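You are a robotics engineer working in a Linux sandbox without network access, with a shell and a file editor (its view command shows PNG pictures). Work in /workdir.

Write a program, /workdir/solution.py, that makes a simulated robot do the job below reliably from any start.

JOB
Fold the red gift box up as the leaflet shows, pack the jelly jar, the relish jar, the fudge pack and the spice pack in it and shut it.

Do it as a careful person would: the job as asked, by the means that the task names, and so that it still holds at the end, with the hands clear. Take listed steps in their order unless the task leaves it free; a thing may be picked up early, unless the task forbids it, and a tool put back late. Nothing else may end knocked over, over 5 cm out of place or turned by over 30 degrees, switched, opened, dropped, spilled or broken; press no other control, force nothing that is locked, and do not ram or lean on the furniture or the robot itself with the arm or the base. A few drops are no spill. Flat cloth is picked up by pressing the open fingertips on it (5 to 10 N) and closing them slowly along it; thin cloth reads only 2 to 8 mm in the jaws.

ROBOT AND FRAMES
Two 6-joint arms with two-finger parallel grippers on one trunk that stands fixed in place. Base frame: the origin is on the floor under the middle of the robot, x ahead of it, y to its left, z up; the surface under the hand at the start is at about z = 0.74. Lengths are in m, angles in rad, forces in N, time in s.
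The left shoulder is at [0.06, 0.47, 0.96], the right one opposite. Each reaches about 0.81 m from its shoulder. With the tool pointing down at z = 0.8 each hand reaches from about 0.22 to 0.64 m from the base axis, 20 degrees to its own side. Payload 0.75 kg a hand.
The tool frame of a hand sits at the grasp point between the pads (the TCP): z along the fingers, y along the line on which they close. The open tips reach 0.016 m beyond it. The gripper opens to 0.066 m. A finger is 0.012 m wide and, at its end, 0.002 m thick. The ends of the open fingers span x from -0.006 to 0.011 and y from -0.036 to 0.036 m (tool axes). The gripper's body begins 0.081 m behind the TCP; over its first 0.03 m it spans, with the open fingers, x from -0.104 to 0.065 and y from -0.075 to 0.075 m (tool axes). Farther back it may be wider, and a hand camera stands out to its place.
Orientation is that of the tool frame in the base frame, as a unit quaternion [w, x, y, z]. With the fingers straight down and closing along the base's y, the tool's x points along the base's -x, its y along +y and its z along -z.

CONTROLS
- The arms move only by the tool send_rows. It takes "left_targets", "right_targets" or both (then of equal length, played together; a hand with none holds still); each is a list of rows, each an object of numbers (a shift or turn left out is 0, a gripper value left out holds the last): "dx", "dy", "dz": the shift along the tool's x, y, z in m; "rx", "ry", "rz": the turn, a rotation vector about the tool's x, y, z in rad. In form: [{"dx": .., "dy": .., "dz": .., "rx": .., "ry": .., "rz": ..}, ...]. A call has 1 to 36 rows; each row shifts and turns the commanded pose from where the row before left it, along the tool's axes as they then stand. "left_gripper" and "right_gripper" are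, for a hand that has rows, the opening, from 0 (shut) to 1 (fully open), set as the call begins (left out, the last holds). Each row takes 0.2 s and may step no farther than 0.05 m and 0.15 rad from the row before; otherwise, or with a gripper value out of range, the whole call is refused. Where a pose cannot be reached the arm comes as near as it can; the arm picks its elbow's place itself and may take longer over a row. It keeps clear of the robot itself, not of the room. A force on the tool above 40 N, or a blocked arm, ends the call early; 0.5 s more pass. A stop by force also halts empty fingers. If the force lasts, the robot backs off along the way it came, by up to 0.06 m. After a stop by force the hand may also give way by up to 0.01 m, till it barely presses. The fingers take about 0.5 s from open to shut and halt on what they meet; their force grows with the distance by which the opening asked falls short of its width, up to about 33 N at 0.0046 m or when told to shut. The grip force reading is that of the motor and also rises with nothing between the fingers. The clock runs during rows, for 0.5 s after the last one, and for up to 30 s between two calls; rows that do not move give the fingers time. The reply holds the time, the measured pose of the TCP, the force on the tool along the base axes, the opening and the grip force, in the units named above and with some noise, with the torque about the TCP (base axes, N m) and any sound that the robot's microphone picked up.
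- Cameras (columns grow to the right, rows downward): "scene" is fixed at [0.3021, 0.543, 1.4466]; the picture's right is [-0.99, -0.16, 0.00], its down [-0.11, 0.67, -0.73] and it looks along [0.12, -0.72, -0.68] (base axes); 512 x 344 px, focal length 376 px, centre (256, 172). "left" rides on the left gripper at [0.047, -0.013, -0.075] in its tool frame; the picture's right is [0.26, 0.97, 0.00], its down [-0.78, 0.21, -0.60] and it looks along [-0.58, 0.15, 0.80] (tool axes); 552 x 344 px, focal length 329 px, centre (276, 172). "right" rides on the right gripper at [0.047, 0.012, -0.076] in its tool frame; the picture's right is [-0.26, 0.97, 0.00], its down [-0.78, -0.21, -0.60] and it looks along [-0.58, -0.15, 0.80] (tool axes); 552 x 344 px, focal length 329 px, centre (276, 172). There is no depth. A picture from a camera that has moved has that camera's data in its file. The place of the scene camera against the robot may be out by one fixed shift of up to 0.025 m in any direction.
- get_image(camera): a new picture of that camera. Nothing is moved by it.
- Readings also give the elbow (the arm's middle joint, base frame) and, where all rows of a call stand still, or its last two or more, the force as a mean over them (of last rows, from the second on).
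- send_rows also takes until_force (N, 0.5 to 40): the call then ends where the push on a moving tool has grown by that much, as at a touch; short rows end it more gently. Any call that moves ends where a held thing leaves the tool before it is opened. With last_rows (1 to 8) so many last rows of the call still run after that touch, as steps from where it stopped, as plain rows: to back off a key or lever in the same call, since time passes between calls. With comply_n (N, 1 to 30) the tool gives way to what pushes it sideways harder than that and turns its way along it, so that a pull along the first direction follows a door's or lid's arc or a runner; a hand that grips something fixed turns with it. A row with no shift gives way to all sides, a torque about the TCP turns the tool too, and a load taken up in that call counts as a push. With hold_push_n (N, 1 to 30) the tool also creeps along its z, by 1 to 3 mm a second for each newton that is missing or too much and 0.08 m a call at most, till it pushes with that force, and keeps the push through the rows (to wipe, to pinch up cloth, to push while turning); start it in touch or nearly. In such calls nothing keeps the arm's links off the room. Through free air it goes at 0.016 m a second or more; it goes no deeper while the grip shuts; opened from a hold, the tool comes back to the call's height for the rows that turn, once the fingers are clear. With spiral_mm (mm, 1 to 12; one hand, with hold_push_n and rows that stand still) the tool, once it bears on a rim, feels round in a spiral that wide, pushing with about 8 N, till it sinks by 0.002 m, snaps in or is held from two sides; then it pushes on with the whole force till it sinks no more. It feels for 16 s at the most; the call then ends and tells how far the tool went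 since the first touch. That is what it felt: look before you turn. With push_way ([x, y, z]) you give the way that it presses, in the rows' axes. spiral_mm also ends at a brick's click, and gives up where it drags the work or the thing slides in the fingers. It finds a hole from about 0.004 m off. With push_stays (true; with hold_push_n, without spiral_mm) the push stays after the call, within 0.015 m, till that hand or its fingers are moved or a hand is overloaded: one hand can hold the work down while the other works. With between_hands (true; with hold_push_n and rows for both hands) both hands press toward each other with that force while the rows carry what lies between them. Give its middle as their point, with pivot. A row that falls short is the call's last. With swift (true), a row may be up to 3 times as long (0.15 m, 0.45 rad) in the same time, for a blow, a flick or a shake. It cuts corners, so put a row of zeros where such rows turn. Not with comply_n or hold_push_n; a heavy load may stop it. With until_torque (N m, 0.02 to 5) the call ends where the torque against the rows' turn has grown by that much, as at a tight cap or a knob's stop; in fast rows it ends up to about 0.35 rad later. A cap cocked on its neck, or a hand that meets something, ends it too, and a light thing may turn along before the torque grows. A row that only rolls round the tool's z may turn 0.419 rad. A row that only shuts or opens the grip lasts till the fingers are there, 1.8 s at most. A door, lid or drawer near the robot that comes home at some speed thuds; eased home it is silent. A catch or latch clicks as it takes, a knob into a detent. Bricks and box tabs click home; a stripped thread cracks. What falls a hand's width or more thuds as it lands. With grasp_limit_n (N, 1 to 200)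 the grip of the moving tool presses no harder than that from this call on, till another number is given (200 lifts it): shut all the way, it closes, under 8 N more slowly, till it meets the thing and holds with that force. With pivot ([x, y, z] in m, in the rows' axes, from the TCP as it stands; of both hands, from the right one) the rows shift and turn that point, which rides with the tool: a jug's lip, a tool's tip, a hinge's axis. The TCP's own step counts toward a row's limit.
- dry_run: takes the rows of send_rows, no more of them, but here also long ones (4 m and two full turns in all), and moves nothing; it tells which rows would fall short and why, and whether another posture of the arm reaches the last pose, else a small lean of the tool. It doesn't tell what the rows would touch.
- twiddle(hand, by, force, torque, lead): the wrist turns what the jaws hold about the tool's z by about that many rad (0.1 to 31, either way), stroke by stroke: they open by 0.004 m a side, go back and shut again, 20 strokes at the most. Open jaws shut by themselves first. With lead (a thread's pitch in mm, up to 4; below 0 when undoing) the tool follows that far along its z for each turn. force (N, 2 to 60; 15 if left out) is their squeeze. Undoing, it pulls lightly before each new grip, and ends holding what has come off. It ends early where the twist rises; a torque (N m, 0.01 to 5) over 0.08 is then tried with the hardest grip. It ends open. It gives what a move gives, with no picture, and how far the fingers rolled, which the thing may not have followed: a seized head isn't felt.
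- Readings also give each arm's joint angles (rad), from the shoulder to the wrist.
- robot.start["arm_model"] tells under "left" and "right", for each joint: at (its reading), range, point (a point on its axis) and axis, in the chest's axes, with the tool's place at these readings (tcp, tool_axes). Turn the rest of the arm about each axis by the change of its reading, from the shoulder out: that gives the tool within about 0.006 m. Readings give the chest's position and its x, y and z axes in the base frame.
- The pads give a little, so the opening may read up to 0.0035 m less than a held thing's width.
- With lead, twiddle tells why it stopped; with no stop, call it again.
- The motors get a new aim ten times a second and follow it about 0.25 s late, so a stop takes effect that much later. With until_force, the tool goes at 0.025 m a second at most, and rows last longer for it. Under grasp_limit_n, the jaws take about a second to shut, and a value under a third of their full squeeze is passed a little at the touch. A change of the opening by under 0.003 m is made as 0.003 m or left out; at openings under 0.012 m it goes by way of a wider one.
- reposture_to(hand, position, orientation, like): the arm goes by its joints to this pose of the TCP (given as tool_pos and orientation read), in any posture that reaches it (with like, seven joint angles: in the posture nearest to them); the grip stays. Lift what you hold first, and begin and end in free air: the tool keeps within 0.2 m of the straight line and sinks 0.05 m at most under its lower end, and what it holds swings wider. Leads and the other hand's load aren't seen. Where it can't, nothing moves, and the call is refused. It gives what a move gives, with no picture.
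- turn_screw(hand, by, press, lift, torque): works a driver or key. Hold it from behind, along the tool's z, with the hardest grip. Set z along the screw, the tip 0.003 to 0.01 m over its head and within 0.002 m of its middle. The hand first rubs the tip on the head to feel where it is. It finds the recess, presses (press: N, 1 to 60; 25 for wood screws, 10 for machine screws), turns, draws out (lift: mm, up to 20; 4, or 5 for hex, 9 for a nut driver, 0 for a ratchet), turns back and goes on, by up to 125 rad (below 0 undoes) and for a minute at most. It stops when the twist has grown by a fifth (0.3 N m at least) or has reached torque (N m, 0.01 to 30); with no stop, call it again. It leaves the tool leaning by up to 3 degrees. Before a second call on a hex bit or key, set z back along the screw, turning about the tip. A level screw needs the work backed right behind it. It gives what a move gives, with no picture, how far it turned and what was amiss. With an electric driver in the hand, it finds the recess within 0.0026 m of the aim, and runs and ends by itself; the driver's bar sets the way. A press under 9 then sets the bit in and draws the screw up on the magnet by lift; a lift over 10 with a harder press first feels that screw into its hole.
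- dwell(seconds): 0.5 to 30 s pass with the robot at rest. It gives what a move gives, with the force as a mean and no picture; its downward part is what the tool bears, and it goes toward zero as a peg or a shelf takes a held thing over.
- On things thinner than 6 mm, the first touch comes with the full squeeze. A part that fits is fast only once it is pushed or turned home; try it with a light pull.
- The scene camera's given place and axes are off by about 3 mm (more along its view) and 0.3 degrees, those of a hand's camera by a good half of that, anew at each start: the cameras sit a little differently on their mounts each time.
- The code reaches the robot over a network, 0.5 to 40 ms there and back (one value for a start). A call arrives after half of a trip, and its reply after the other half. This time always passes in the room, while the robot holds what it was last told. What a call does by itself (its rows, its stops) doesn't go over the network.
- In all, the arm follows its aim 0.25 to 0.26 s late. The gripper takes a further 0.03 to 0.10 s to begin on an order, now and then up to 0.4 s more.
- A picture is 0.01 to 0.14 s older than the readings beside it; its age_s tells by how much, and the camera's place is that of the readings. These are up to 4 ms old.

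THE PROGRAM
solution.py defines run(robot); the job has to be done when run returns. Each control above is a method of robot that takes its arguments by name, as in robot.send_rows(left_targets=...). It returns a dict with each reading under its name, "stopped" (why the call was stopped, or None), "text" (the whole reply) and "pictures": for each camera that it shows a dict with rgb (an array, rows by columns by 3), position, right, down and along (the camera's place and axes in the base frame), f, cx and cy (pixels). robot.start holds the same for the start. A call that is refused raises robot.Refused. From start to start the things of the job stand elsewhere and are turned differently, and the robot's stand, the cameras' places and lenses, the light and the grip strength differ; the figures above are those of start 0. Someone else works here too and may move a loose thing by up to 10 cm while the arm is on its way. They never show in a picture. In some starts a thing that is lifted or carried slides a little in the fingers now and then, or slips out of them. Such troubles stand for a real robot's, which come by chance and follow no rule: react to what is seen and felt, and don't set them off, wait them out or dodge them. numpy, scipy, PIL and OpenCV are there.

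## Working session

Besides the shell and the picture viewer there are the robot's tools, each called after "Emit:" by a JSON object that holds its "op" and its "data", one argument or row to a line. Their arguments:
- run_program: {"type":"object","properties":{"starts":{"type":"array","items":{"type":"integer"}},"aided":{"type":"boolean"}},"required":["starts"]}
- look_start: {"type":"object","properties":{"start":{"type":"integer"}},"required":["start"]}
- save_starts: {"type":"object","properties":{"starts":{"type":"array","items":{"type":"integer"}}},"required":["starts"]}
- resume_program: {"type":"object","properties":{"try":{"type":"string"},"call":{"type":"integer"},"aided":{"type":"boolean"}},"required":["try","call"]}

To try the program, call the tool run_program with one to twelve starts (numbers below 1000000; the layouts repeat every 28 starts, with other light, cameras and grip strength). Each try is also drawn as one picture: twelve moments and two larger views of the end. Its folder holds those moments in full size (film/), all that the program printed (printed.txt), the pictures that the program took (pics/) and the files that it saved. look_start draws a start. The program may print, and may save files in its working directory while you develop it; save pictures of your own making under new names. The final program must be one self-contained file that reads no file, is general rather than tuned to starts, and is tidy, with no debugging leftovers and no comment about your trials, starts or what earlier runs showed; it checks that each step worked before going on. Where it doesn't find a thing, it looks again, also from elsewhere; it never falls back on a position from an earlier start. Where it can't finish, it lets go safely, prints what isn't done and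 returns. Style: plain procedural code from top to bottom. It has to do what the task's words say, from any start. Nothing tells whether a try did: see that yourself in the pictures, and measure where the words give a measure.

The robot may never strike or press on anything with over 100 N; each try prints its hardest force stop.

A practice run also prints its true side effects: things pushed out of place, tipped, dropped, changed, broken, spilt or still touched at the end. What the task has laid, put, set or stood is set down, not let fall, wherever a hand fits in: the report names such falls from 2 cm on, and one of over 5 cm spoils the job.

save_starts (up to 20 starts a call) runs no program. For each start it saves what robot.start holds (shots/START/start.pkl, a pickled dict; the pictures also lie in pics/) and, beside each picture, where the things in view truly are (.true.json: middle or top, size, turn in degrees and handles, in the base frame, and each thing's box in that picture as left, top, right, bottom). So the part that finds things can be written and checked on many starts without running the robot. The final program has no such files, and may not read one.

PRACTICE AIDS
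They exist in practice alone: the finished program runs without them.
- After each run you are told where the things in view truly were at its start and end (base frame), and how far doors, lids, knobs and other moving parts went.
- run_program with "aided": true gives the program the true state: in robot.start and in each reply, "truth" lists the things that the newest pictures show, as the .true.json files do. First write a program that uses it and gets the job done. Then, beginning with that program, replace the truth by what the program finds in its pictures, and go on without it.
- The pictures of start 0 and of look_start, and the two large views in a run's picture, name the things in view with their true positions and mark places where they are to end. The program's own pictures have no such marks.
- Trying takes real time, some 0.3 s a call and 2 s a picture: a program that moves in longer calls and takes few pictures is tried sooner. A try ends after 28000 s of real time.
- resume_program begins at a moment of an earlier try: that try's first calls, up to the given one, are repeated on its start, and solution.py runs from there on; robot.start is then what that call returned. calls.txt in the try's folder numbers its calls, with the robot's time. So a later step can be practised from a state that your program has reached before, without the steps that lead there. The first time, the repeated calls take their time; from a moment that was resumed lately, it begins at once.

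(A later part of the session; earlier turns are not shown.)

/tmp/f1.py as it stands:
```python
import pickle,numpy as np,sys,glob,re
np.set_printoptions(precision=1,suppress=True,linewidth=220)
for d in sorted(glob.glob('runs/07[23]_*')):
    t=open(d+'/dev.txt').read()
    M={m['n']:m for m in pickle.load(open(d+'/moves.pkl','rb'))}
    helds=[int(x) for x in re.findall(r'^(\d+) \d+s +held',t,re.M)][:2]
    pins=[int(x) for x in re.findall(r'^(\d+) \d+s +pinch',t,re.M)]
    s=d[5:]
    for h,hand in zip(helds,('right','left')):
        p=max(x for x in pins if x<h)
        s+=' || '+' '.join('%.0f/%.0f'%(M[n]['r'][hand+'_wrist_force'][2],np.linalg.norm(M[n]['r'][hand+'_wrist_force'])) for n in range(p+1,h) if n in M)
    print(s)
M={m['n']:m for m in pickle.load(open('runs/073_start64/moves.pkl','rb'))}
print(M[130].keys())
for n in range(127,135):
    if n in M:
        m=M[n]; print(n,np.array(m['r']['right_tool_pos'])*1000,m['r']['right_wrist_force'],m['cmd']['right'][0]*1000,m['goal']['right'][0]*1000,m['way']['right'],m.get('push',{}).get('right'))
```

Emit:
{"op": "run_program", "data": {
  "starts": [61,62,64,65,66,67,68,69,70,71],
  "aided": true
}}

```text
start 61: the program ran to its end; ended at 946 s after 541 calls; force stops 1, the hardest at 40 N; side effects: none; picture: runs/074_start61/film.png
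truly, at the start (base frame, m): red gift box middle [0.246, -0.046, 0.741], turned -88.0 degrees; jelly jar middle [0.417, 0.182, 0.76], turned 75.0 degrees; red gift box inside top [0.25, -0.046, 0.743], turned -88.0 degrees; relish jar middle [0.369, -0.316, 0.76], turned 7.0 degrees; fudge pack middle [0.49, 0.31, 0.75], turned -153.0 degrees; spice pack middle [0.448, -0.261, 0.75], turned -39.0 degrees; red gift box left outer wall middle [0.241, 0.085, 0.741], turned to 0.0 degrees (shut 90.0, open 0.0); red gift box left back ear middle [0.336, 0.081, 0.741], turned to 0.0 degrees (shut 90.0, open 0.0); red gift box left wall top middle [0.24, 0.121, 0.741], turned to 0.0 degrees (shut 90.0, open 0.0); red gift box left inner wall middle [0.238, 0.156, 0.741], turned to 0.0 degrees (shut 90.0, open 0.0); red gift box right back ear middle [0.346, -0.166, 0.741], turned to 0.0 degrees (shut 90.0, open 0.0); red gift box right outer wall middle [0.252, -0.177, 0.741], turned to 0.0 degrees (shut 90.0, open 0.0); red gift box right wall top middle [0.253, -0.213, 0.741], turned to 0.0 degrees (shut 90.0, open 0.0); red gift box right inner wall middle [0.255, -0.248, 0.741], turned to 0.0 degrees (shut 90.0, open 0.0); red gift box back wall middle [0.343, -0.042, 0.741], turned to -0.0 degrees (shut 90.0, open 0.0); red gift box left lid wing middle [0.434, 0.073, 0.741], turned to 0.0 degrees (shut 90.0, open 0.0)
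truly, at the end (base frame, m): red gift box middle [0.426, -0.005, 0.741], turned -90.0 degrees; red gift box right wall top middle [0.426, -0.1, 0.807], turned to 86.8 degrees (shut 90.0, open 0.0); red gift box left wall top middle [0.427, 0.09, 0.807], turned to 87.3 degrees (shut 90.0, open 0.0); red gift box right outer wall middle [0.426, -0.103, 0.774], turned to 89.6 degrees (shut 90.0, open 0.0); red gift box left outer wall middle [0.427, 0.094, 0.774], turned to 89.6 degrees (shut 90.0, open 0.0); red gift box right inner wall middle [0.426, -0.096, 0.775], turned to 92.5 degrees (shut 90.0, open 0.0); red gift box right lid wing middle [0.426, -0.091, 0.78], turned to 90.8 degrees (shut 90.0, open 0.0); red gift box left inner wall middle [0.427, 0.087, 0.775], turned to 92.1 degrees (shut 90.0, open 0.0); red gift box left lid wing middle [0.426, 0.081, 0.781], turned to 93.5 degrees (shut 90.0, open 0.0); red gift box front wall middle [0.362, -0.005, 0.774], turned to 89.2 degrees (shut 90.0, open 0.0); red gift box lid middle [0.427, -0.005, 0.805], turned to 90.4 degrees (shut 90.0, open 0.0); red gift box back wall middle [0.49, -0.005, 0.774], turned to 91.2 degrees (shut 90.0, open 0.0)
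truly, parts that move: red gift box left outer wall turns from 90 (shut) to 0 (open) degrees: 0 at the start, -2.9 to 90.4 on the way, 89.6 at the end; red gift box left back ear turns from 90 (shut) to 0 (open) degrees: 0 at the start, -24.8 to 150.9 on the way, 89.6 at the end; red gift box left wall top turns from 90 (shut) to 0 (open) degrees: 0 at the start, -8.2 to 99.2 on the way, 87.3 at the end; red gift box left inner wall turns from 90 (shut) to 0 (open) degrees: 0 at the start, -7.4 to 110.6 on the way, 92.1 at the end; red gift box right back ear turns from 90 (shut) to 0 (open) degrees: 0 at the start, -6.5 to 149.4 on the way, 89.6 at the end; red gift box right outer wall turns from 90 (shut) to 0 (open) degrees: 0 at the start, -4.6 to 90.4 on the way, 89.6 at the end; red gift box right wall top turns from 90 (shut) to 0 (open) degrees: 0 at the start, -0.3 to 98.4 on the way, 86.8 at the end; red gift box right inner wall turns from 90 (shut) to 0 (open) degrees: 0 at the start, 0 to 111 on the way, 92.5 at the end
The box is folded, packed and shut.

start 62: the program ran to its end; ended at 912 s after 523 calls; force stops 0; side effects: none; picture: runs/074_start62/film.png
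truly, at the start (base frame, m): red gift box middle [0.261, 0.029, 0.741], turned -84.0 degrees; jelly jar middle [0.406, 0.22, 0.76], turned 19.0 degrees; red gift box inside top [0.265, 0.029, 0.743], turned -84.0 degrees; relish jar middle [0.394, -0.228, 0.76], turned -144.0 degrees; fudge pack middle [0.581, 0.224, 0.75], turned -32.0 degrees; spice pack middle [0.478, -0.177, 0.75], turned 113.0 degrees; red gift box left back ear middle [0.344, 0.161, 0.741], turned to 0.0 degrees (shut 90.0, open 0.0); red gift box left lid wing middle [0.442, 0.158, 0.741], turned to 0.0 degrees (shut 90.0, open 0.0); red gift box left outer wall middle [0.249, 0.159, 0.741], turned to 0.0 degrees (shut 90.0, open 0.0); red gift box left wall top middle [0.245, 0.195, 0.741], turned to 0.0 degrees (shut 90.0, open 0.0); red gift box left inner wall middle [0.242, 0.23, 0.741], turned to 0.0 degrees (shut 90.0, open 0.0); red gift box back wall middle [0.358, 0.038, 0.741], turned to -0.0 degrees (shut 90.0, open 0.0); red gift box lid middle [0.452, 0.048, 0.741], turned to -0.0 degrees (shut 90.0, open 0.0); red gift box right outer wall middle [0.274, -0.101, 0.741], turned to 0.0 degrees (shut 90.0, open 0.0); red gift box right wall top middle [0.278, -0.137, 0.741], turned to 0.0 degrees (shut 90.0, open 0.0); red gift box tuck flap middle [0.543, 0.057, 0.741], turned to -0.0 degrees (shut 90.0, open 0.0)
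truly, at the end (base frame, m): red gift box middle [0.416, 0.004, 0.741], turned -90.0 degrees; red gift box left wall top middle [0.416, 0.1, 0.807], turned to 88.0 degrees (shut 90.0, open 0.0); red gift box right wall top middle [0.416, -0.091, 0.807], turned to 87.8 degrees (shut 90.0, open 0.0); red gift box left outer wall middle [0.416, 0.103, 0.774], turned to 89.6 degrees (shut 90.0, open 0.0); red gift box right outer wall middle [0.416, -0.094, 0.774], turned to 89.6 degrees (shut 90.0, open 0.0); red gift box left inner wall middle [0.416, 0.096, 0.775], turned to 91.4 degrees (shut 90.0, open 0.0); red gift box left lid wing middle [0.416, 0.091, 0.78], turned to 91.0 degrees (shut 90.0, open 0.0); red gift box right inner wall middle [0.416, -0.087, 0.775], turned to 91.6 degrees (shut 90.0, open 0.0); red gift box right lid wing middle [0.416, -0.081, 0.78], turned to 93.3 degrees (shut 90.0, open 0.0); red gift box front wall middle [0.352, 0.004, 0.774], turned to 89.2 degrees (shut 90.0, open 0.0); red gift box lid middle [0.416, 0.004, 0.804], turned to 90.9 degrees (shut 90.0, open 0.0); red gift box back wall middle [0.48, 0.004, 0.774], turned to 91.1 degrees (shut 90.0, open 0.0)
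truly, parts that move: red gift box left back ear turns from 90 (shut) to 0 (open) degrees: 0 at the start, -26.9 to 143.4 on the way, 89.6 at the end; red gift box left lid wing turns from 90 (shut) to 0 (open) degrees: 0 at the start, 0 to 152.5 on the way, 91 at the end; red gift box left outer wall turns from 90 (shut) to 0 (open) degrees: 0 at the start, -3.3 to 90.4 on the way, 89.6 at the end; red gift box left wall top turns from 90 (shut) to 0 (open) degrees: 0 at the start, -4.3 to 99.3 on the way, 88 at the end; red gift box left inner wall turns from 90 (shut) to 0 (open) degrees: 0 at the start, -0.6 to 109.2 on the way, 91.4 at the end; red gift box back wall turns from 90 (shut) to 0 (open) degrees: -0 at the start, -0 to 139.4 on the way, 91.1 at the end; red gift box lid turns from 90 (shut) to 0 (open) degrees: -0 at the start, -2.7 to 91 on the way, 90.9 at the end; red gift box right outer wall turns from 90 (shut) to 0 (open) degrees: 0 at the start, -2.8 to 90.5 on the way, 89.6 at the end
The box is folded, packed and shut.

start 64: the program ran to its end; ended at 922 s after 529 calls; force stops 0; side effects: none; picture: runs/074_start64/film.png
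truly, at the start (base frame, m): red gift box middle [0.313, 0.049, 0.741], turned -93.0 degrees; jelly jar middle [0.411, 0.368, 0.76], turned -17.0 degrees; red gift box inside top [0.317, 0.049, 0.743], turned -93.0 degrees; relish jar middle [0.425, -0.154, 0.76], turned 55.0 degrees; fudge pack middle [0.491, 0.259, 0.75], turned -37.0 degrees; spice pack middle [0.544, -0.162, 0.75], turned 83.0 degrees; red gift box left back ear middle [0.416, 0.167, 0.741], turned to 0.0 degrees (shut 90.0, open 0.0); red gift box left inner wall middle [0.325, 0.251, 0.741], turned to 0.0 degrees (shut 90.0, open 0.0); red gift box left wall top middle [0.323, 0.215, 0.741], turned to 0.0 degrees (shut 90.0, open 0.0); red gift box right outer wall middle [0.305, -0.082, 0.741], turned to 0.0 degrees (shut 90.0, open 0.0); red gift box left outer wall middle [0.321, 0.18, 0.741], turned to 0.0 degrees (shut 90.0, open 0.0); red gift box right back ear middle [0.401, -0.08, 0.741], turned to 0.0 degrees (shut 90.0, open 0.0); red gift box right wall top middle [0.303, -0.118, 0.741], turned to 0.0 degrees (shut 90.0, open 0.0); red gift box left lid wing middle [0.512, 0.148, 0.741], turned to 0.0 degrees (shut 90.0, open 0.0); red gift box back wall middle [0.41, 0.043, 0.741], turned to -0.0 degrees (shut 90.0, open 0.0); red gift box right inner wall middle [0.301, -0.153, 0.741], turned to 0.0 degrees (shut 90.0, open 0.0)
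truly, at the end (base frame, m): red gift box right wall top middle [0.419, -0.099, 0.807], turned to 89.2 degrees (shut 90.0, open 0.0); red gift box left wall top middle [0.425, 0.092, 0.807], turned to 85.6 degrees (shut 90.0, open 0.0); red gift box right outer wall middle [0.419, -0.102, 0.774], turned to 89.6 degrees (shut 90.0, open 0.0); red gift box left outer wall middle [0.425, 0.095, 0.774], turned to 89.6 degrees (shut 90.0, open 0.0); red gift box right inner wall middle [0.419, -0.095, 0.775], turned to 90.1 degrees (shut 90.0, open 0.0); red gift box right lid wing middle [0.419, -0.089, 0.78], turned to 92.7 degrees (shut 90.0, open 0.0); red gift box left inner wall middle [0.425, 0.088, 0.775], turned to 93.8 degrees (shut 90.0, open 0.0); red gift box left lid wing middle [0.425, 0.083, 0.78], turned to 91.4 degrees (shut 90.0, open 0.0); red gift box front wall middle [0.358, -0.001, 0.774], turned to 89.2 degrees (shut 90.0, open 0.0); red gift box lid middle [0.422, -0.003, 0.804], turned to 90.9 degrees (shut 90.0, open 0.0); red gift box back wall middle [0.485, -0.005, 0.774], turned to 91.2 degrees (shut 90.0, open 0.0)
truly, parts that move: red gift box left back ear turns from 90 (shut) to 0 (open) degrees: 0 at the start, -27.2 to 149.2 on the way, 89.6 at the end; red gift box left inner wall turns from 90 (shut) to 0 (open) degrees: 0 at the start, -10.8 to 108.3 on the way, 93.8 at the end; red gift box left wall top turns from 90 (shut) to 0 (open) degrees: 0 at the start, -12.4 to 99.1 on the way, 85.6 at the end; red gift box right outer wall turns from 90 (shut) to 0 (open) degrees: 0 at the start, -3.9 to 90.5 on the way, 89.6 at the end; red gift box left outer wall turns from 90 (shut) to 0 (open) degrees: 0 at the start, -3.4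 to 90.4 on the way, 89.6 at the end; red gift box right back ear turns from 90 (shut) to 0 (open) degrees: 0 at the start, -8.2 to 150.6 on the way, 89.6 at the end; red gift box right wall top turns from 90 (shut) to 0 (open) degrees: 0 at the start, -9.2 to 99.1 on the way, 89.2 at the end; red gift box left lid wing turns from 90 (shut) to 0 (open) degrees: 0 at the start, 0 to 153.1 on the way, 91.4 at the end
The box is folded, packed and shut.

start 65: the program ran to its end; ended at 890 s after 508 calls; force stops 0; side effects: none; picture: runs/074_start65/film.png
truly, at the start (base frame, m): red gift box middle [0.284, -0.11, 0.741], turned -80.0 degrees; jelly jar middle [0.449, 0.123, 0.76], turned -37.0 degrees; red gift box inside top [0.288, -0.109, 0.743], turned -80.0 degrees; relish jar middle [0.448, -0.349, 0.76], turned 70.0 degrees; fudge pack middle [0.6, 0.103, 0.75], turned 131.0 degrees; spice pack middle [0.56, -0.355, 0.75], turned 168.0 degrees; red gift box left back ear middle [0.357, 0.028, 0.741], turned to 0.0 degrees (shut 90.0, open 0.0); red gift box right wall top middle [0.313, -0.274, 0.741], turned to 0.0 degrees (shut 90.0, open 0.0); red gift box right inner wall middle [0.319, -0.309, 0.741], turned to 0.0 degrees (shut 90.0, open 0.0); red gift box right back ear middle [0.399, -0.215, 0.741], turned to 0.0 degrees (shut 90.0, open 0.0); red gift box right outer wall middle [0.306, -0.239, 0.741], turned to 0.0 degrees (shut 90.0, open 0.0); red gift box left wall top middle [0.255, 0.055, 0.741], turned to 0.0 degrees (shut 90.0, open 0.0); red gift box left outer wall middle [0.261, 0.019, 0.741], turned to 0.0 degrees (shut 90.0, open 0.0); red gift box left inner wall middle [0.249, 0.089, 0.741], turned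 to 0.0 degrees (shut 90.0, open 0.0); red gift box left lid wing middle [0.455, 0.033, 0.741], turned to 0.0 degrees (shut 90.0, open 0.0); red gift box back wall middle [0.379, -0.093, 0.741], turned to -0.0 degrees (shut 90.0, open 0.0)
truly, at the end (base frame, m): red gift box left wall top middle [0.414, 0.096, 0.807], turned to 89.1 degrees (shut 90.0, open 0.0); red gift box right wall top middle [0.418, -0.095, 0.807], turned to 88.2 degrees (shut 90.0, open 0.0); red gift box left outer wall middle [0.414, 0.099, 0.774], turned to 89.6 degrees (shut 90.0, open 0.0); red gift box right outer wall middle [0.418, -0.098, 0.774], turned to 89.6 degrees (shut 90.0, open 0.0); red gift box left inner wall middle [0.414, 0.092, 0.775], turned to 90.3 degrees (shut 90.0, open 0.0); red gift box left lid wing middle [0.415, 0.087, 0.78], turned to 91.4 degrees (shut 90.0, open 0.0); red gift box right inner wall middle [0.418, -0.091, 0.775], turned to 91.2 degrees (shut 90.0, open 0.0); red gift box right lid wing middle [0.418, -0.086, 0.78], turned to 91.3 degrees (shut 90.0, open 0.0); red gift box front wall middle [0.352, -0.001, 0.774], turned to 89.2 degrees (shut 90.0, open 0.0); red gift box lid middle [0.416, 0.001, 0.804], turned to 90.9 degrees (shut 90.0, open 0.0); red gift box back wall middle [0.479, 0.002, 0.774], turned to 91.1 degrees (shut 90.0, open 0.0)
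truly, parts that move: red gift box left back ear turns from 90 (shut) to 0 (open) degrees: 0 at the start, -26.8 to 149.4 on the way, 89.6 at the end; red gift box right wall top turns from 90 (shut) to 0 (open) degrees: 0 at the start, -0.3 to 98.7 on the way, 88.2 at the end; red gift box right inner wall turns from 90 (shut) to 0 (open) degrees: 0 at the start, 0 to 108.6 on the way, 91.2 at the end; red gift box right back ear turns from 90 (shut) to 0 (open) degrees: 0 at the start, -7.3 to 145.8 on the way, 89.6 at the end; red gift box right outer wall turns from 90 (shut) to 0 (open) degrees: 0 at the start, -4.9 to 90.5 on the way, 89.6 at the end; red gift box left wall top turns from 90 (shut) to 0 (open) degrees: 0 at the start, -13.6 to 99 on the way, 89.1 at the end; red gift box left outer wall turns from 90 (shut) to 0 (open) degrees: 0 at the start, -5.1 to 90.4 on the way, 89.6 at the end; red gift box left inner wall turns from 90 (shut) to 0 (open) degrees: 0 at the start, -11.6 to 108.9 on the way, 90.3 at the end
The box is folded, packed and shut.

start 66: the program ran to its end; ended at 948 s after 544 calls; force stops 0; side effects: none; picture: runs/074_start66/film.png
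truly, at the start (base frame, m): red gift box middle [0.3, 0.078, 0.741], turned -114.0 degrees; jelly jar middle [0.439, 0.339, 0.76], turned 57.0 degrees; red gift box inside top [0.303, 0.077, 0.743], turned -114.0 degrees; relish jar middle [0.636, -0.104, 0.76], turned -114.0 degrees; fudge pack middle [0.498, 0.232, 0.75], turned -2.0 degrees; spice pack middle [0.384, -0.214, 0.75], turned -153.0 degrees; red gift box right outer wall middle [0.246, -0.041, 0.741], turned to 0.0 degrees (shut 90.0, open 0.0); red gift box right wall top middle [0.231, -0.074, 0.741], turned to 0.0 degrees (shut 90.0, open 0.0); red gift box right back ear middle [0.336, -0.073, 0.741], turned to 0.0 degrees (shut 90.0, open 0.0); red gift box right inner wall middle [0.217, -0.106, 0.741], turned to 0.0 degrees (shut 90.0, open 0.0); red gift box left inner wall middle [0.383, 0.263, 0.741], turned to 0.0 degrees (shut 90.0, open 0.0); red gift box back wall middle [0.388, 0.039, 0.741], turned to -0.0 degrees (shut 90.0, open 0.0); red gift box left wall top middle [0.368, 0.231, 0.741], turned to 0.0 degrees (shut 90.0, open 0.0); red gift box right lid wing middle [0.43, -0.102, 0.741], turned to 0.0 degrees (shut 90.0, open 0.0); red gift box left outer wall middle [0.353, 0.198, 0.741], turned to 0.0 degrees (shut 90.0, open 0.0); red gift box front wall middle [0.212, 0.118, 0.741], turned to 0.0 degrees (shut 90.0, open 0.0)
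truly, at the end (base frame, m): red gift box middle [0.417, -0.004, 0.741], turned -90.0 degrees; red gift box right wall top middle [0.417, -0.099, 0.807], turned to 88.1 degrees (shut 90.0, open 0.0); red gift box left wall top middle [0.417, 0.091, 0.807], turned to 89.2 degrees (shut 90.0, open 0.0); red gift box right outer wall middle [0.417, -0.102, 0.774], turned to 89.6 degrees (shut 90.0, open 0.0); red gift box right inner wall middle [0.417, -0.095, 0.775], turned to 91.2 degrees (shut 90.0, open 0.0); red gift box right lid wing middle [0.417, -0.089, 0.78], turned to 94.2 degrees (shut 90.0, open 0.0); red gift box left outer wall middle [0.417, 0.095, 0.774], turned to 89.6 degrees (shut 90.0, open 0.0); red gift box left inner wall middle [0.417, 0.088, 0.775], turned to 90.2 degrees (shut 90.0, open 0.0); red gift box left lid wing middle [0.417, 0.082, 0.78], turned to 93.0 degrees (shut 90.0, open 0.0); red gift box front wall middle [0.352, -0.004, 0.774], turned to 89.2 degrees (shut 90.0, open 0.0); red gift box lid middle [0.417, -0.004, 0.804], turned to 90.9 degrees (shut 90.0, open 0.0); red gift box back wall middle [0.48, -0.004, 0.774], turned to 91.1 degrees (shut 90.0, open 0.0)
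truly, parts that move: red gift box right outer wall turns from 90 (shut) to 0 (open) degrees: 0 at the start, -3.2 to 90.4 on the way, 89.6 at the end; red gift box right wall top turns from 90 (shut) to 0 (open) degrees: 0 at the start, -0.8 to 98.8 on the way, 88.1 at the end; red gift box right back ear turns from 90 (shut) to 0 (open) degrees: 0 at the start, -6.8 to 150.6 on the way, 89.6 at the end; red gift box right inner wall turns from 90 (shut) to 0 (open) degrees: 0 at the start, 0 to 111.8 on the way, 91.2 at the end; red gift box left inner wall turns from 90 (shut) to 0 (open) degrees: 0 at the start, 0 to 112 on the way, 90.2 at the end; red gift box back wall turns from 90 (shut) to 0 (open) degrees: -0 at the start, -0 to 139.3 on the way, 91.1 at the end; red gift box left wall top turns from 90 (shut) to 0 (open) degrees: 0 at the start, -0.2 to 99 on the way, 89.2 at the end; red gift box right lid wing turns from 90 (shut) to 0 (open) degrees: 0 at the start, 0 to 157.7 on the way, 94.2 at the end
The box is folded, packed and shut.

start 67: the program ran to its end; ended at 870 s after 500 calls; force stops 0; side effects: none; picture: runs/074_start67/film.png
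truly, at the start (base frame, m): red gift box middle [0.33, -0.08, 0.741], turned -112.0 degrees; jelly jar middle [0.676, 0.212, 0.76], turned -134.0 degrees; red gift box inside top [0.334, -0.081, 0.743], turned -112.0 degrees; relish jar middle [0.507, -0.312, 0.76], turned 165.0 degrees; fudge pack middle [0.639, 0.129, 0.75], turned 13.0 degrees; spice pack middle [0.682, -0.348, 0.75], turned 160.0 degrees; red gift box right back ear middle [0.371, -0.23, 0.741], turned to 0.0 degrees (shut 90.0, open 0.0); red gift box right outer wall middle [0.28, -0.201, 0.741], turned to 0.0 degrees (shut 90.0, open 0.0); red gift box right wall top middle [0.267, -0.234, 0.741], turned to 0.0 degrees (shut 90.0, open 0.0); red gift box back wall middle [0.419, -0.116, 0.741], turned to -0.0 degrees (shut 90.0, open 0.0); red gift box right lid wing middle [0.466, -0.256, 0.741], turned to 0.0 degrees (shut 90.0, open 0.0); red gift box right inner wall middle [0.253, -0.267, 0.741], turned to 0.0 degrees (shut 90.0, open 0.0); red gift box lid middle [0.507, -0.152, 0.741], turned to -0.0 degrees (shut 90.0, open 0.0); red gift box right front ear middle [0.195, -0.158, 0.741], turned to -0.0 degrees (shut 90.0, open 0.0); red gift box front wall middle [0.241, -0.043, 0.741], turned to 0.0 degrees (shut 90.0, open 0.0); red gift box tuck flap middle [0.592, -0.187, 0.741], turned to -0.0 degrees (shut 90.0, open 0.0)
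truly, at the end (base frame, m): red gift box right wall top middle [0.429, -0.098, 0.807], turned to 87.7 degrees (shut 90.0, open 0.0); red gift box left wall top middle [0.426, 0.092, 0.807], turned to 88.6 degrees (shut 90.0, open 0.0); red gift box right outer wall middle [0.429, -0.102, 0.774], turned to 89.6 degrees (shut 90.0, open 0.0); red gift box left outer wall middle [0.426, 0.095, 0.774], turned to 89.6 degrees (shut 90.0, open 0.0); red gift box right lid wing middle [0.428, -0.089, 0.782], turned to 93.8 degrees (shut 90.0, open 0.0); red gift box right inner wall middle [0.429, -0.095, 0.775], turned to 91.6 degrees (shut 90.0, open 0.0); red gift box left lid wing middle [0.425, 0.083, 0.782], turned to 91.9 degrees (shut 90.0, open 0.0); red gift box left inner wall middle [0.426, 0.088, 0.775], turned to 90.8 degrees (shut 90.0, open 0.0); red gift box front wall middle [0.363, -0.004, 0.774], turned to 89.2 degrees (shut 90.0, open 0.0); red gift box lid middle [0.428, -0.003, 0.807], turned to 88.8 degrees (shut 90.0, open 0.0); red gift box back wall middle [0.491, -0.002, 0.774], turned to 91.1 degrees (shut 90.0, open 0.0)
truly, parts that move: red gift box right back ear turns from 90 (shut) to 0 (open) degrees: 0 at the start, -8.3 to 148.4 on the way, 89.6 at the end; red gift box right outer wall turns from 90 (shut) to 0 (open) degrees: 0 at the start, -6.1 to 90.5 on the way, 89.6 at the end; red gift box right wall top turns from 90 (shut) to 0 (open) degrees: 0 at the start, -0.2 to 98.7 on the way, 87.7 at the end; red gift box back wall turns from 90 (shut) to 0 (open) degrees: -0 at the start, -0 to 140 on the way, 91.1 at the end; red gift box right lid wing turns from 90 (shut) to 0 (open) degrees: 0 at the start, 0 to 157.1 on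 the way, 93.8 at the end; red gift box right inner wall turns from 90 (shut) to 0 (open) degrees: 0 at the start, 0 to 114.3 on the way, 91.6 at the end; red gift box lid turns from 90 (shut) to 0 (open) degrees: -0 at the start, -5.7 to 88.9 on the way, 88.8 at the end; red gift box right front ear turns from 90 (shut) to 0 (open) degrees: -0 at the start, -32.2 to 159.2 on the way, 89.8 at the end
The box is folded, packed and shut.

start 68: the program ran to its end; ended at 936 s after 546 calls; force stops 0; side effects: none; picture: runs/074_start68/film.png
truly, at the start (base frame, m): red gift box middle [0.328, 0.074, 0.741], turned -103.0 degrees; jelly jar middle [0.483, 0.253, 0.76], turned -33.0 degrees; red gift box inside top [0.332, 0.074, 0.743], turned -103.0 degrees; relish jar middle [0.471, -0.144, 0.76], turned 17.0 degrees; fudge pack middle [0.503, 0.336, 0.75], turned 127.0 degrees; spice pack middle [0.592, -0.14, 0.75], turned -69.0 degrees; red gift box left inner wall middle [0.373, 0.272, 0.741], turned to 0.0 degrees (shut 90.0, open 0.0); red gift box left wall top middle [0.365, 0.237, 0.741], turned to 0.0 degrees (shut 90.0, open 0.0); red gift box left outer wall middle [0.357, 0.202, 0.741], turned to 0.0 degrees (shut 90.0, open 0.0); red gift box right outer wall middle [0.299, -0.053, 0.741], turned to 0.0 degrees (shut 90.0, open 0.0); red gift box right back ear middle [0.394, -0.067, 0.741], turned to 0.0 degrees (shut 90.0, open 0.0); red gift box right wall top middle [0.291, -0.088, 0.741], turned to 0.0 degrees (shut 90.0, open 0.0); red gift box right inner wall middle [0.283, -0.123, 0.741], turned to 0.0 degrees (shut 90.0, open 0.0); red gift box left back ear middle [0.449, 0.174, 0.741], turned to 0.0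 degrees (shut 90.0, open 0.0); red gift box left front ear middle [0.263, 0.216, 0.741], turned to -0.0 degrees (shut 90.0, open 0.0); red gift box right front ear middle [0.208, -0.025, 0.741], turned to -0.0 degrees (shut 90.0, open 0.0)
truly, at the end (base frame, m): red gift box left wall top middle [0.417, 0.099, 0.807], turned to 89.3 degrees (shut 90.0, open 0.0); red gift box right wall top middle [0.418, -0.091, 0.807], turned to 88.6 degrees (shut 90.0, open 0.0); red gift box left outer wall middle [0.417, 0.103, 0.774], turned to 89.6 degrees (shut 90.0, open 0.0); red gift box left inner wall middle [0.417, 0.096, 0.775], turned to 90.1 degrees (shut 90.0, open 0.0); red gift box left lid wing middle [0.417, 0.091, 0.78], turned to 90.6 degrees (shut 90.0, open 0.0); red gift box right outer wall middle [0.418, -0.094, 0.774], turned to 89.6 degrees (shut 90.0, open 0.0); red gift box right inner wall middle [0.418, -0.087, 0.775], turned to 90.8 degrees (shut 90.0, open 0.0); red gift box right lid wing middle [0.418, -0.082, 0.78], turned to 93.0 degrees (shut 90.0, open 0.0); red gift box front wall middle [0.353, 0.004, 0.774], turned to 89.2 degrees (shut 90.0, open 0.0); red gift box lid middle [0.417, 0.004, 0.804], turned to 90.9 degrees (shut 90.0, open 0.0); red gift box back wall middle [0.48, 0.005, 0.774], turned to 91.2 degrees (shut 90.0, open 0.0)
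truly, parts that move: red gift box left inner wall turns from 90 (shut) to 0 (open) degrees: 0 at the start, -5.3 to 110.4 on the way, 90.1 at the end; red gift box left wall top turns from 90 (shut) to 0 (open) degrees: 0 at the start, -4 to 99.4 on the way, 89.3 at the end; red gift box left outer wall turns from 90 (shut) to 0 (open) degrees: 0 at the start, -4 to 90.4 on the way, 89.6 at the end; red gift box right outer wall turns from 90 (shut) to 0 (open) degrees: 0 at the start, -3.2 to 90.4 on the way, 89.6 at the end; red gift box right back ear turns from 90 (shut) to 0 (open) degrees: 0 at the start, -7.6 to 150.8 on the way, 89.6 at the end; red gift box right wall top turns from 90 (shut) to 0 (open) degrees: 0 at the start, -0.6 to 99.2 on the way, 88.6 at the end; red gift box right inner wall turns from 90 (shut) to 0 (open) degrees: 0 at the start, 0 to 106.7 on the way, 90.8 at the end; red gift box left back ear turns from 90 (shut) to 0 (open) degrees: 0 at the start, -26.9 to 146.9 on the way, 89.6 at the end
The box is folded, packed and shut.

start 69: the program ran to its end; ended at 894 s after 514 calls; force stops 0; side effects: none; picture: runs/074_start69/film.png
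truly, at the start (base frame, m): red gift box middle [0.273, 0.051, 0.741], turned -96.0 degrees; jelly jar middle [0.529, 0.206, 0.76], turned 178.0 degrees; red gift box inside top [0.277, 0.051, 0.743], turned -96.0 degrees; relish jar middle [0.546, -0.205, 0.76], turned 164.0 degrees; fudge pack middle [0.491, 0.297, 0.75], turned 91.0 degrees; spice pack middle [0.362, -0.266, 0.75], turned 132.0 degrees; red gift box left outer wall middle [0.287, 0.181, 0.741], turned to 0.0 degrees (shut 90.0, open 0.0); red gift box left back ear middle [0.381, 0.164, 0.741], turned to 0.0 degrees (shut 90.0, open 0.0); red gift box left wall top middle [0.291, 0.217, 0.741], turned to 0.0 degrees (shut 90.0, open 0.0); red gift box right back ear middle [0.355, -0.082, 0.741], turned to 0.0 degrees (shut 90.0, open 0.0); red gift box right wall top middle [0.256, -0.115, 0.741], turned to 0.0 degrees (shut 90.0, open 0.0); red gift box right inner wall middle [0.252, -0.15, 0.741], turned to 0.0 degrees (shut 90.0, open 0.0); red gift box right outer wall middle [0.26, -0.079, 0.741], turned to 0.0 degrees (shut 90.0, open 0.0); red gift box left inner wall middle [0.294, 0.252, 0.741], turned to 0.0 degrees (shut 90.0, open 0.0); red gift box back wall middle [0.37, 0.041, 0.741], turned to -0.0 degrees (shut 90.0, open 0.0); red gift box left front ear middle [0.192, 0.184, 0.741], turned to -0.0 degrees (shut 90.0, open 0.0)
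truly, at the end (base frame, m): red gift box left wall top middle [0.417, 0.098, 0.807], turned to 89.1 degrees (shut 90.0, open 0.0); red gift box right wall top middle [0.414, -0.092, 0.807], turned to 87.5 degrees (shut 90.0, open 0.0); red gift box left outer wall middle [0.417, 0.102, 0.774], turned to 89.6 degrees (shut 90.0, open 0.0); red gift box left inner wall middle [0.416, 0.095, 0.775], turned to 90.2 degrees (shut 90.0, open 0.0); red gift box left lid wing middle [0.417, 0.09, 0.78], turned to 91.2 degrees (shut 90.0, open 0.0); red gift box right outer wall middle [0.414, -0.095, 0.774], turned to 89.6 degrees (shut 90.0, open 0.0); red gift box right inner wall middle [0.414, -0.088, 0.775], turned to 91.8 degrees (shut 90.0, open 0.0); red gift box right lid wing middle [0.414, -0.082, 0.78], turned to 93.2 degrees (shut 90.0, open 0.0); red gift box front wall middle [0.351, 0.004, 0.774], turned to 89.2 degrees (shut 90.0, open 0.0); red gift box lid middle [0.416, 0.003, 0.804], turned to 90.9 degrees (shut 90.0, open 0.0); red gift box back wall middle [0.479, 0.002, 0.774], turned to 91.1 degrees (shut 90.0, open 0.0)
truly, parts that move: red gift box left outer wall turns from 90 (shut) to 0 (open) degrees: 0 at the start, -3.7 to 90.4 on the way, 89.6 at the end; red gift box left back ear turns from 90 (shut) to 0 (open) degrees: 0 at the start, -27.5 to 146.4 on the way, 89.6 at the end; red gift box left wall top turns from 90 (shut) to 0 (open) degrees: 0 at the start, -9.4 to 99.2 on the way, 89.1 at the end; red gift box right back ear turns from 90 (shut) to 0 (open) degrees: 0 at the start, -7.2 to 151.8 on the way, 89.6 at the end; red gift box right wall top turns from 90 (shut) to 0 (open) degrees: 0 at the start, -1.6 to 99.3 on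 the way, 87.5 at the end; red gift box right inner wall turns from 90 (shut) to 0 (open) degrees: 0 at the start, 0 to 111.9 on the way, 91.8 at the end; red gift box right outer wall turns from 90 (shut) to 0 (open) degrees: 0 at the start, -4.2 to 90.4 on the way, 89.6 at the end; red gift box left inner wall turns from 90 (shut) to 0 (open) degrees: 0 at the start, -7.8 to 108.1 on the way, 90.2 at the end
The box is folded, packed and shut.

start 70: the program ran to its end; ended at 856 s after 483 calls; force stops 1, the hardest at 40 N; side effects: none; picture: runs/074_start70/film.png
truly, at the start (base frame, m): red gift box middle [0.356, -0.006, 0.741], turned -117.0 degrees; jelly jar middle [0.37, 0.245, 0.76], turned 130.0 degrees; red gift box inside top [0.36, -0.008, 0.743], turned -117.0 degrees; relish jar middle [0.628, -0.273, 0.76], turned -30.0 degrees; fudge pack middle [0.579, 0.274, 0.75], turned -2.0 degrees; spice pack middle [0.364, -0.262, 0.75], turned 3.0 degrees; red gift box right outer wall middle [0.296, -0.122, 0.741], turned to 0.0 degrees (shut 90.0, open 0.0); red gift box right wall top middle [0.279, -0.154, 0.741], turned to 0.0 degrees (shut 90.0, open 0.0); red gift box right back ear middle [0.384, -0.159, 0.741], turned to 0.0 degrees (shut 90.0, open 0.0); red gift box right inner wall middle [0.263, -0.185, 0.741], turned to 0.0 degrees (shut 90.0, open 0.0); red gift box right front ear middle [0.215, -0.072, 0.741], turned to -0.0 degrees (shut 90.0, open 0.0); red gift box back wall middle [0.442, -0.05, 0.741], turned to -0.0 degrees (shut 90.0, open 0.0); red gift box right lid wing middle [0.476, -0.193, 0.741], turned to 0.0 degrees (shut 90.0, open 0.0); red gift box front wall middle [0.271, 0.038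, 0.741], turned to 0.0 degrees (shut 90.0, open 0.0); red gift box lid middle [0.526, -0.094, 0.741], turned to -0.0 degrees (shut 90.0, open 0.0); red gift box left front ear middle [0.329, 0.148, 0.741], turned to -0.0 degrees (shut 90.0, open 0.0)
truly, at the end (base frame, m): red gift box middle [0.429, -0.001, 0.741], turned -90.0 degrees; red gift box right wall top middle [0.43, -0.096, 0.807], turned to 86.8 degrees (shut 90.0, open 0.0); red gift box left wall top middle [0.428, 0.095, 0.807], turned to 87.5 degrees (shut 90.0, open 0.0); red gift box right outer wall middle [0.43, -0.099, 0.774], turned to 89.6 degrees (shut 90.0, open 0.0); red gift box left outer wall middle [0.428, 0.098, 0.774], turned to 89.6 degrees (shut 90.0, open 0.0); red gift box right inner wall middle [0.43, -0.092, 0.775], turned to 92.5 degrees (shut 90.0, open 0.0); red gift box right lid wing middle [0.43, -0.086, 0.78], turned to 93.1 degrees (shut 90.0, open 0.0); red gift box left inner wall middle [0.428, 0.091, 0.775], turned to 91.9 degrees (shut 90.0, open 0.0); red gift box left lid wing middle [0.428, 0.086, 0.78], turned to 90.0 degrees (shut 90.0, open 0.0); red gift box front wall middle [0.365, -0.001, 0.774], turned to 89.2 degrees (shut 90.0, open 0.0); red gift box lid middle [0.429, -0.001, 0.804], turned to 90.9 degrees (shut 90.0, open 0.0); red gift box back wall middle [0.492, 0.0, 0.774], turned to 91.2 degrees (shut 90.0, open 0.0)
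truly, parts that move: red gift box right outer wall turns from 90 (shut) to 0 (open) degrees: 0 at the start, -5.5 to 90.4 on the way, 89.6 at the end; red gift box right wall top turns from 90 (shut) to 0 (open) degrees: 0 at the start, -0.3 to 97.8 on the way, 86.8 at the end; red gift box right back ear turns from 90 (shut) to 0 (open) degrees: 0 at the start, -8.5 to 151.1 on the way, 89.6 at the end; red gift box right inner wall turns from 90 (shut) to 0 (open) degrees: 0 at the start, 0 to 113.4 on the way, 92.5 at the end; red gift box right front ear turns from 90 (shut) to 0 (open) degrees: -0 at the start, -31.8 to 139.9 on the way, 89.6 at the end; red gift box back wall turns from 90 (shut) to 0 (open) degrees: -0 at the start, -0 to 140.1 on the way, 91.2 at the end; red gift box right lid wing turns from 90 (shut) to 0 (open) degrees: 0 at the start, 0 to 156 on the way, 93.1 at the end; red gift box front wall turns from 90 (shut) to 0 (open) degrees: 0 at the start, 0 to 92.1 on the way, 89.2 at the end
The box is folded, packed and shut.

start 71: the program ran to its end; ended at 888 s after 500 calls; force stops 3, the hardest at 40 N; side effects: none; picture: runs/074_start71/film.png
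truly, at the start (base frame, m): red gift box middle [0.276, -0.062, 0.741], turned -83.0 degrees; jelly jar middle [0.531, 0.238, 0.76], turned -112.0 degrees; red gift box inside top [0.28, -0.062, 0.743], turned -83.0 degrees; relish jar middle [0.432, -0.245, 0.76], turned -175.0 degrees; fudge pack middle [0.586, 0.137, 0.75], turned 97.0 degrees; spice pack middle [0.404, -0.325, 0.75], turned -67.0 degrees; red gift box left back ear middle [0.357, 0.072, 0.741], turned to 0.0 degrees (shut 90.0, open 0.0); red gift box left outer wall middle [0.261, 0.068, 0.741], turned to 0.0 degrees (shut 90.0, open 0.0); red gift box left wall top middle [0.257, 0.104, 0.741], turned to 0.0 degrees (shut 90.0, open 0.0); red gift box left inner wall middle [0.253, 0.139, 0.741], turned to 0.0 degrees (shut 90.0, open 0.0); red gift box left lid wing middle [0.455, 0.071, 0.741], turned to 0.0 degrees (shut 90.0, open 0.0); red gift box back wall middle [0.372, -0.051, 0.741], turned to -0.0 degrees (shut 90.0, open 0.0); red gift box lid middle [0.467, -0.04, 0.741], turned to -0.0 degrees (shut 90.0, open 0.0); red gift box right outer wall middle [0.291, -0.192, 0.741], turned to 0.0 degrees (shut 90.0, open 0.0); red gift box right back ear middle [0.385, -0.174, 0.741], turned to 0.0 degrees (shut 90.0, open 0.0); red gift box left front ear middle [0.168, 0.05, 0.741], turned to -0.0 degrees (shut 90.0, open 0.0)
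truly, at the end (base frame, m): red gift box middle [0.421, 0.002, 0.741], turned -89.0 degrees; red gift box right wall top middle [0.422, -0.093, 0.807], turned to 88.7 degrees (shut 90.0, open 0.0); red gift box left wall top middle [0.42, 0.097, 0.807], turned to 90.1 degrees (shut 90.0, open 0.0); red gift box right outer wall middle [0.422, -0.096, 0.774], turned to 89.6 degrees (shut 90.0, open 0.0); red gift box left outer wall middle [0.42, 0.101, 0.774], turned to 89.6 degrees (shut 90.0, open 0.0); red gift box right inner wall middle [0.422, -0.089, 0.775], turned to 90.6 degrees (shut 90.0, open 0.0); red gift box right lid wing middle [0.422, -0.083, 0.78], turned to 92.9 degrees (shut 90.0, open 0.0); red gift box left inner wall middle [0.42, 0.094, 0.774], turned to 89.3 degrees (shut 90.0, open 0.0); red gift box left lid wing middle [0.42, 0.088, 0.78], turned to 92.1 degrees (shut 90.0, open 0.0); red gift box front wall middle [0.357, 0.002, 0.774], turned to 89.2 degrees (shut 90.0, open 0.0); red gift box lid middle [0.422, 0.002, 0.804], turned to 90.9 degrees (shut 90.0, open 0.0); red gift box back wall middle [0.485, 0.003, 0.774], turned to 91.1 degrees (shut 90.0, open 0.0)
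truly, parts that move: red gift box left back ear turns from 90 (shut) to 0 (open) degrees: 0 at the start, -27.7 to 148.7 on the way, 89.6 at the end; red gift box left outer wall turns from 90 (shut) to 0 (open) degrees: 0 at the start, -5.9 to 90.4 on the way, 89.6 at the end; red gift box left wall top turns from 90 (shut) to 0 (open) degrees: 0 at the start, -8.3 to 99 on the way, 90.1 at the end; red gift box left inner wall turns from 90 (shut) to 0 (open) degrees: 0 at the start, -6.5 to 106.1 on the way, 89.3 at the end; red gift box left lid wing turns from 90 (shut) to 0 (open) degrees: 0 at the start, -0.5 to 154.2 on the way, 92.1 at the end; red gift box back wall turns from 90 (shut) to 0 (open) degrees: -0 at the start, -0 to 140 on the way, 91.1 at the end; red gift box lid turns from 90 (shut) to 0 (open) degrees: -0 at the start, -2.8 to 91 on the way, 90.9 at the end; red gift box right outer wall turns from 90 (shut) to 0 (open) degrees: 0 at the start, -6.2 to 90.4 on the way, 89.6 at the end
The box is folded, packed and shut.
```

```bash
cd /workdir; cp -r src old/src15; grep -E '! call' runs/074_*/dev.txt | grep -v "heard: click" | sed 's/runs.074_//; s/dev.txt: *//' | cut -c1-190; grep -h BAD runs/074_*/dev.txt | grep -v 'front+[789]' | cut -c1-130; grep -E "pressed" runs/07[34]_*/dev.txt | sed 's/runs.07._//; s/dev.txt: *//' | cut -c1-140; python3 /tmp/f1.py 2>/dev/null | head -0; sed -i 's/07\[23\]_/074_/' /tmp/f1.py; python3 /tmp/f1.py | head -10
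```

```text
start61/! call 261 ['lift_side', 'prise', 'move'] ['stopped in row 5 (right hand): the force on the tool passed its limit at 40 N (the readings are from after the stop); the commanded pose i
start61/! call 348 ['<lambda>', 'roll_side', 'move'] ['stopped in row 2 (left hand): the held thing left the tool; the commanded pose is now the measured one']
start62/! call 71 ['clear_table', 'shift_item', 'carry'] ['stopped in row 10 (right hand): the held thing left the tool; the commanded pose is now the measured one']
start64/! call 507 ['shut_lid', 'tuck_in', 'move'] ['stopped in row 2 (right hand): the held thing left the tool; the commanded pose is now the measured one']
start68/! call 524 ['shut_lid', 'tuck_in', 'move'] ['stopped in row 4 (right hand): the held thing left the tool; the commanded pose is now the measured one']
start70/! call 307 ['<lambda>', 'lock_side', 'move'] ['stopped in row 1 (left hand): the force on the tool passed its limit at 40 N (the readings are from after the stop); the commanded pose
start71/! call 108 ['take_ear', 'prise', 'move'] ['stopped in row 4 (left hand): the force on the tool passed its limit at 40 N (the readings are from after the stop); the commanded pose is 
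start71/! call 284 ['lift_side', 'prise', 'move'] ['stopped in row 4 (left hand): the force on the tool passed its limit at 40 N (the readings are from after the stop); the commanded pose is
start71/! call 292 ['raise_side', 'push_outer', 'move'] ['stopped in row 8 (left hand): the force on the tool passed its limit at 40 N (the readings are from after the stop); the commanded p
   BAD 499 look share 0.86 err [ 5.   1.8 -1.8] lt-7 li+8 *lw+4 rt-7 ri+8
   BAD 541 find_box share 0.93 err [ 3.2  2.9 -0.9] *lid+16 *tuck+1 lt-7 li+8 rt-7 ri+8
   BAD 318 look share 0.59 err [-2.5 -4.7  0.7] *lo-0 *li+1
   BAD 248 look share 0.83 err [-4.3 -1.3 -0.6] front-11 lfe-11 rfe-7 *ro+3 *ri-1
   BAD 258 look share 0.81 err [-4.1  1.4 -0.4] *back-0 lfe-11 rfe-7
   BAD 264 look share 0.60 err [ 1.9  4.3 -0.3] tuck+6 lfe-11 rfe-7
   BAD 447 look share 0.83 err [0.3 2.3 0.6] lt-9 li+10 rt-8 ri+9 *rw+12
   BAD 544 find_box share 0.87 err [1.5 0.1 0.3] *lid+12 *tuck-22 lt-9 li+10 rt-8 ri+9
   BAD 160 find_box share 0.88 err [-0.2 -1.2  0.6] *front+107 lfe+11
   BAD 441 look share 0.89 err [1.3 1.5 0.4] lt-8 li+8 *lw-18 rt-7 ri+8
   BAD 483 find_box share 0.94 err [2.1 1.4 1. ] *lid-1 *tuck-38 lt-8 li+8 lw-18 rt-7 ri+8
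start40/536 924s   pressed [-8.9 -1.3 68.5] g55.2 [-3. -4.  6.] lid=91 tuck=89? lw=91 rw=93 | 411 1 741 y1 t0
start56/483 851s   pressed [-10.7  -2.6  68.8] g56.1 [1. 2. 7.] lid=89 tuck=91? lw=89 rw=94 | 423 3 741 y3 t0
start57/508 883s   pressed [-11.3   0.5  65. ] g55.1 [-10. -12.   4.] lid=91 tuck=89? lw=89 rw=90 | 421 -3 741 y0 t0
start58/541 931s   pressed [-9.3 -0.7 67. ] g55.5 [5. 6. 8.] lid=91 tuck=89? lw=92 rw=92 | 427 1 741 y1 t0
start59/545 921s   pressed [-10.6   1.3  65.1] g55.7 [-2. -2.  5.] lid=90 tuck=89? lw=94 rw=92 | 428 3 741 y0 t0
start60/496 877s   pressed [-11.7  -0.8  67.4] g55.5 [-9. -9.  6.] lid=91 tuck=89? lw=92 rw=92 | 429 -1 741 y2 t0
start63/578 985s   pressed [-11.   -1.3  68.3] g55.2 [2. 3. 6.] lid=91 tuck=89? lw=90 rw=95 | 418 4 741 y5 t0
start61/531 926s   pressed [-10.4  -2.2  70.3] g55.4 [-1. -0.  5.] lid=90 tuck=90 lw=94 rw=91 | 426 -5 741 y0 t0
start62/513 894s   pressed [-10.9  -1.4  67.5] g54.6 [-4. -4.  6.] lid=91 tuck=89? lw=91 rw=93 | 416 5 741 y0 t0
start64/519 903s   pressed [-11.1   1.   67. ] g55.0 [ -9. -10.   7.] lid=91 tuck=89? lw=91 rw=93 | 422 -3 741 y-2 t0
start65/498 872s   pressed [-10.    2.2  66. ] g54.5 [-10. -12.   4.] lid=91 tuck=89? lw=91 rw=91 | 416 1 741 y1 t0
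start66/534 928s   pressed [-10.6   1.2  67.5] g55.5 [-5. -6.  5.] lid=91 tuck=112? lw=93 rw=94 | 417 -4 741 y0 t0
start67/490 851s   pressed [-8.8 -1.7 70. ] g55.5 [2. 2. 5.] lid=88 tuck=91? lw=92 rw=94 | 427 -3 741 y1 t0
start68/536 917s   pressed [-10.7  -0.1  68.1] g55.0 [ 0.  2. 10.] lid=91 tuck=89? lw=91 rw=93 | 417 5 741 y0 t0
start69/504 875s   pressed [-8.8 -0.1 68. ] g55.1 [-2. -3.  5.] lid=91 tuck=89? lw=91 rw=93 | 415 3 741 y-1 t0
start70/473 837s   pressed [-11.3   0.7  64.2] g55.2 [-5. -4.  6.] lid=91 tuck=128? lw=90 rw=93 | 429 -1 741 y0 t0
start71/490 869s   pressed [-9.6 -1.9 67.7] g55.3 [-6. -7.  4.] lid=91 tuck=89? lw=92 rw=93 | 421 2 741 y1 t0
074_start61 || -8/8 5/10 26/27 -2/4 12/18 10/15 8/9 || -7/8 4/9 10/11 11/12 11/12 11/11
074_start62 || -8/8 5/7 19/21 1/2 14/20 16/21 14/17 || -8/8 6/11 14/14 13/13 13/13 13/13
074_start64 || -7/7 6/9 18/19 19/25 22/29 20/24 || -8/8 6/11 14/14 13/13 13/13 12/12
074_start65 || -7/7 6/8 18/19 23/29 21/28 19/22 || -8/8 5/10 15/15 14/14 13/13 14/14
074_start66 || -8/8 5/8 14/15 20/26 21/27 20/23 || -8/8 5/10 9/9 10/10 10/10 11/11
074_start67 || -7/8 6/8 22/24 3/7 15/19 14/19 13/16 || -8/8 4/5 12/13 14/14 11/11 13/13
074_start68 || -7/7 6/8 15/16 16/20 17/21 15/18 || -8/8 5/7 16/16 15/15 14/14 15/15
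074_start69 || -7/7 6/9 17/18 22/27 21/27 20/23 || -8/8 5/8 16/16 16/16 17/17 16/16
074_start70 || -7/7 6/8 12/12 16/21 18/23 17/20 || -8/8 6/9 14/14 14/14 11/11 12/12
074_start71 || -8/8 6/9 18/18 -0/1 11/17 12/19 10/12 || -8/8 5/9 18/19 16/16 18/18 17/17
```

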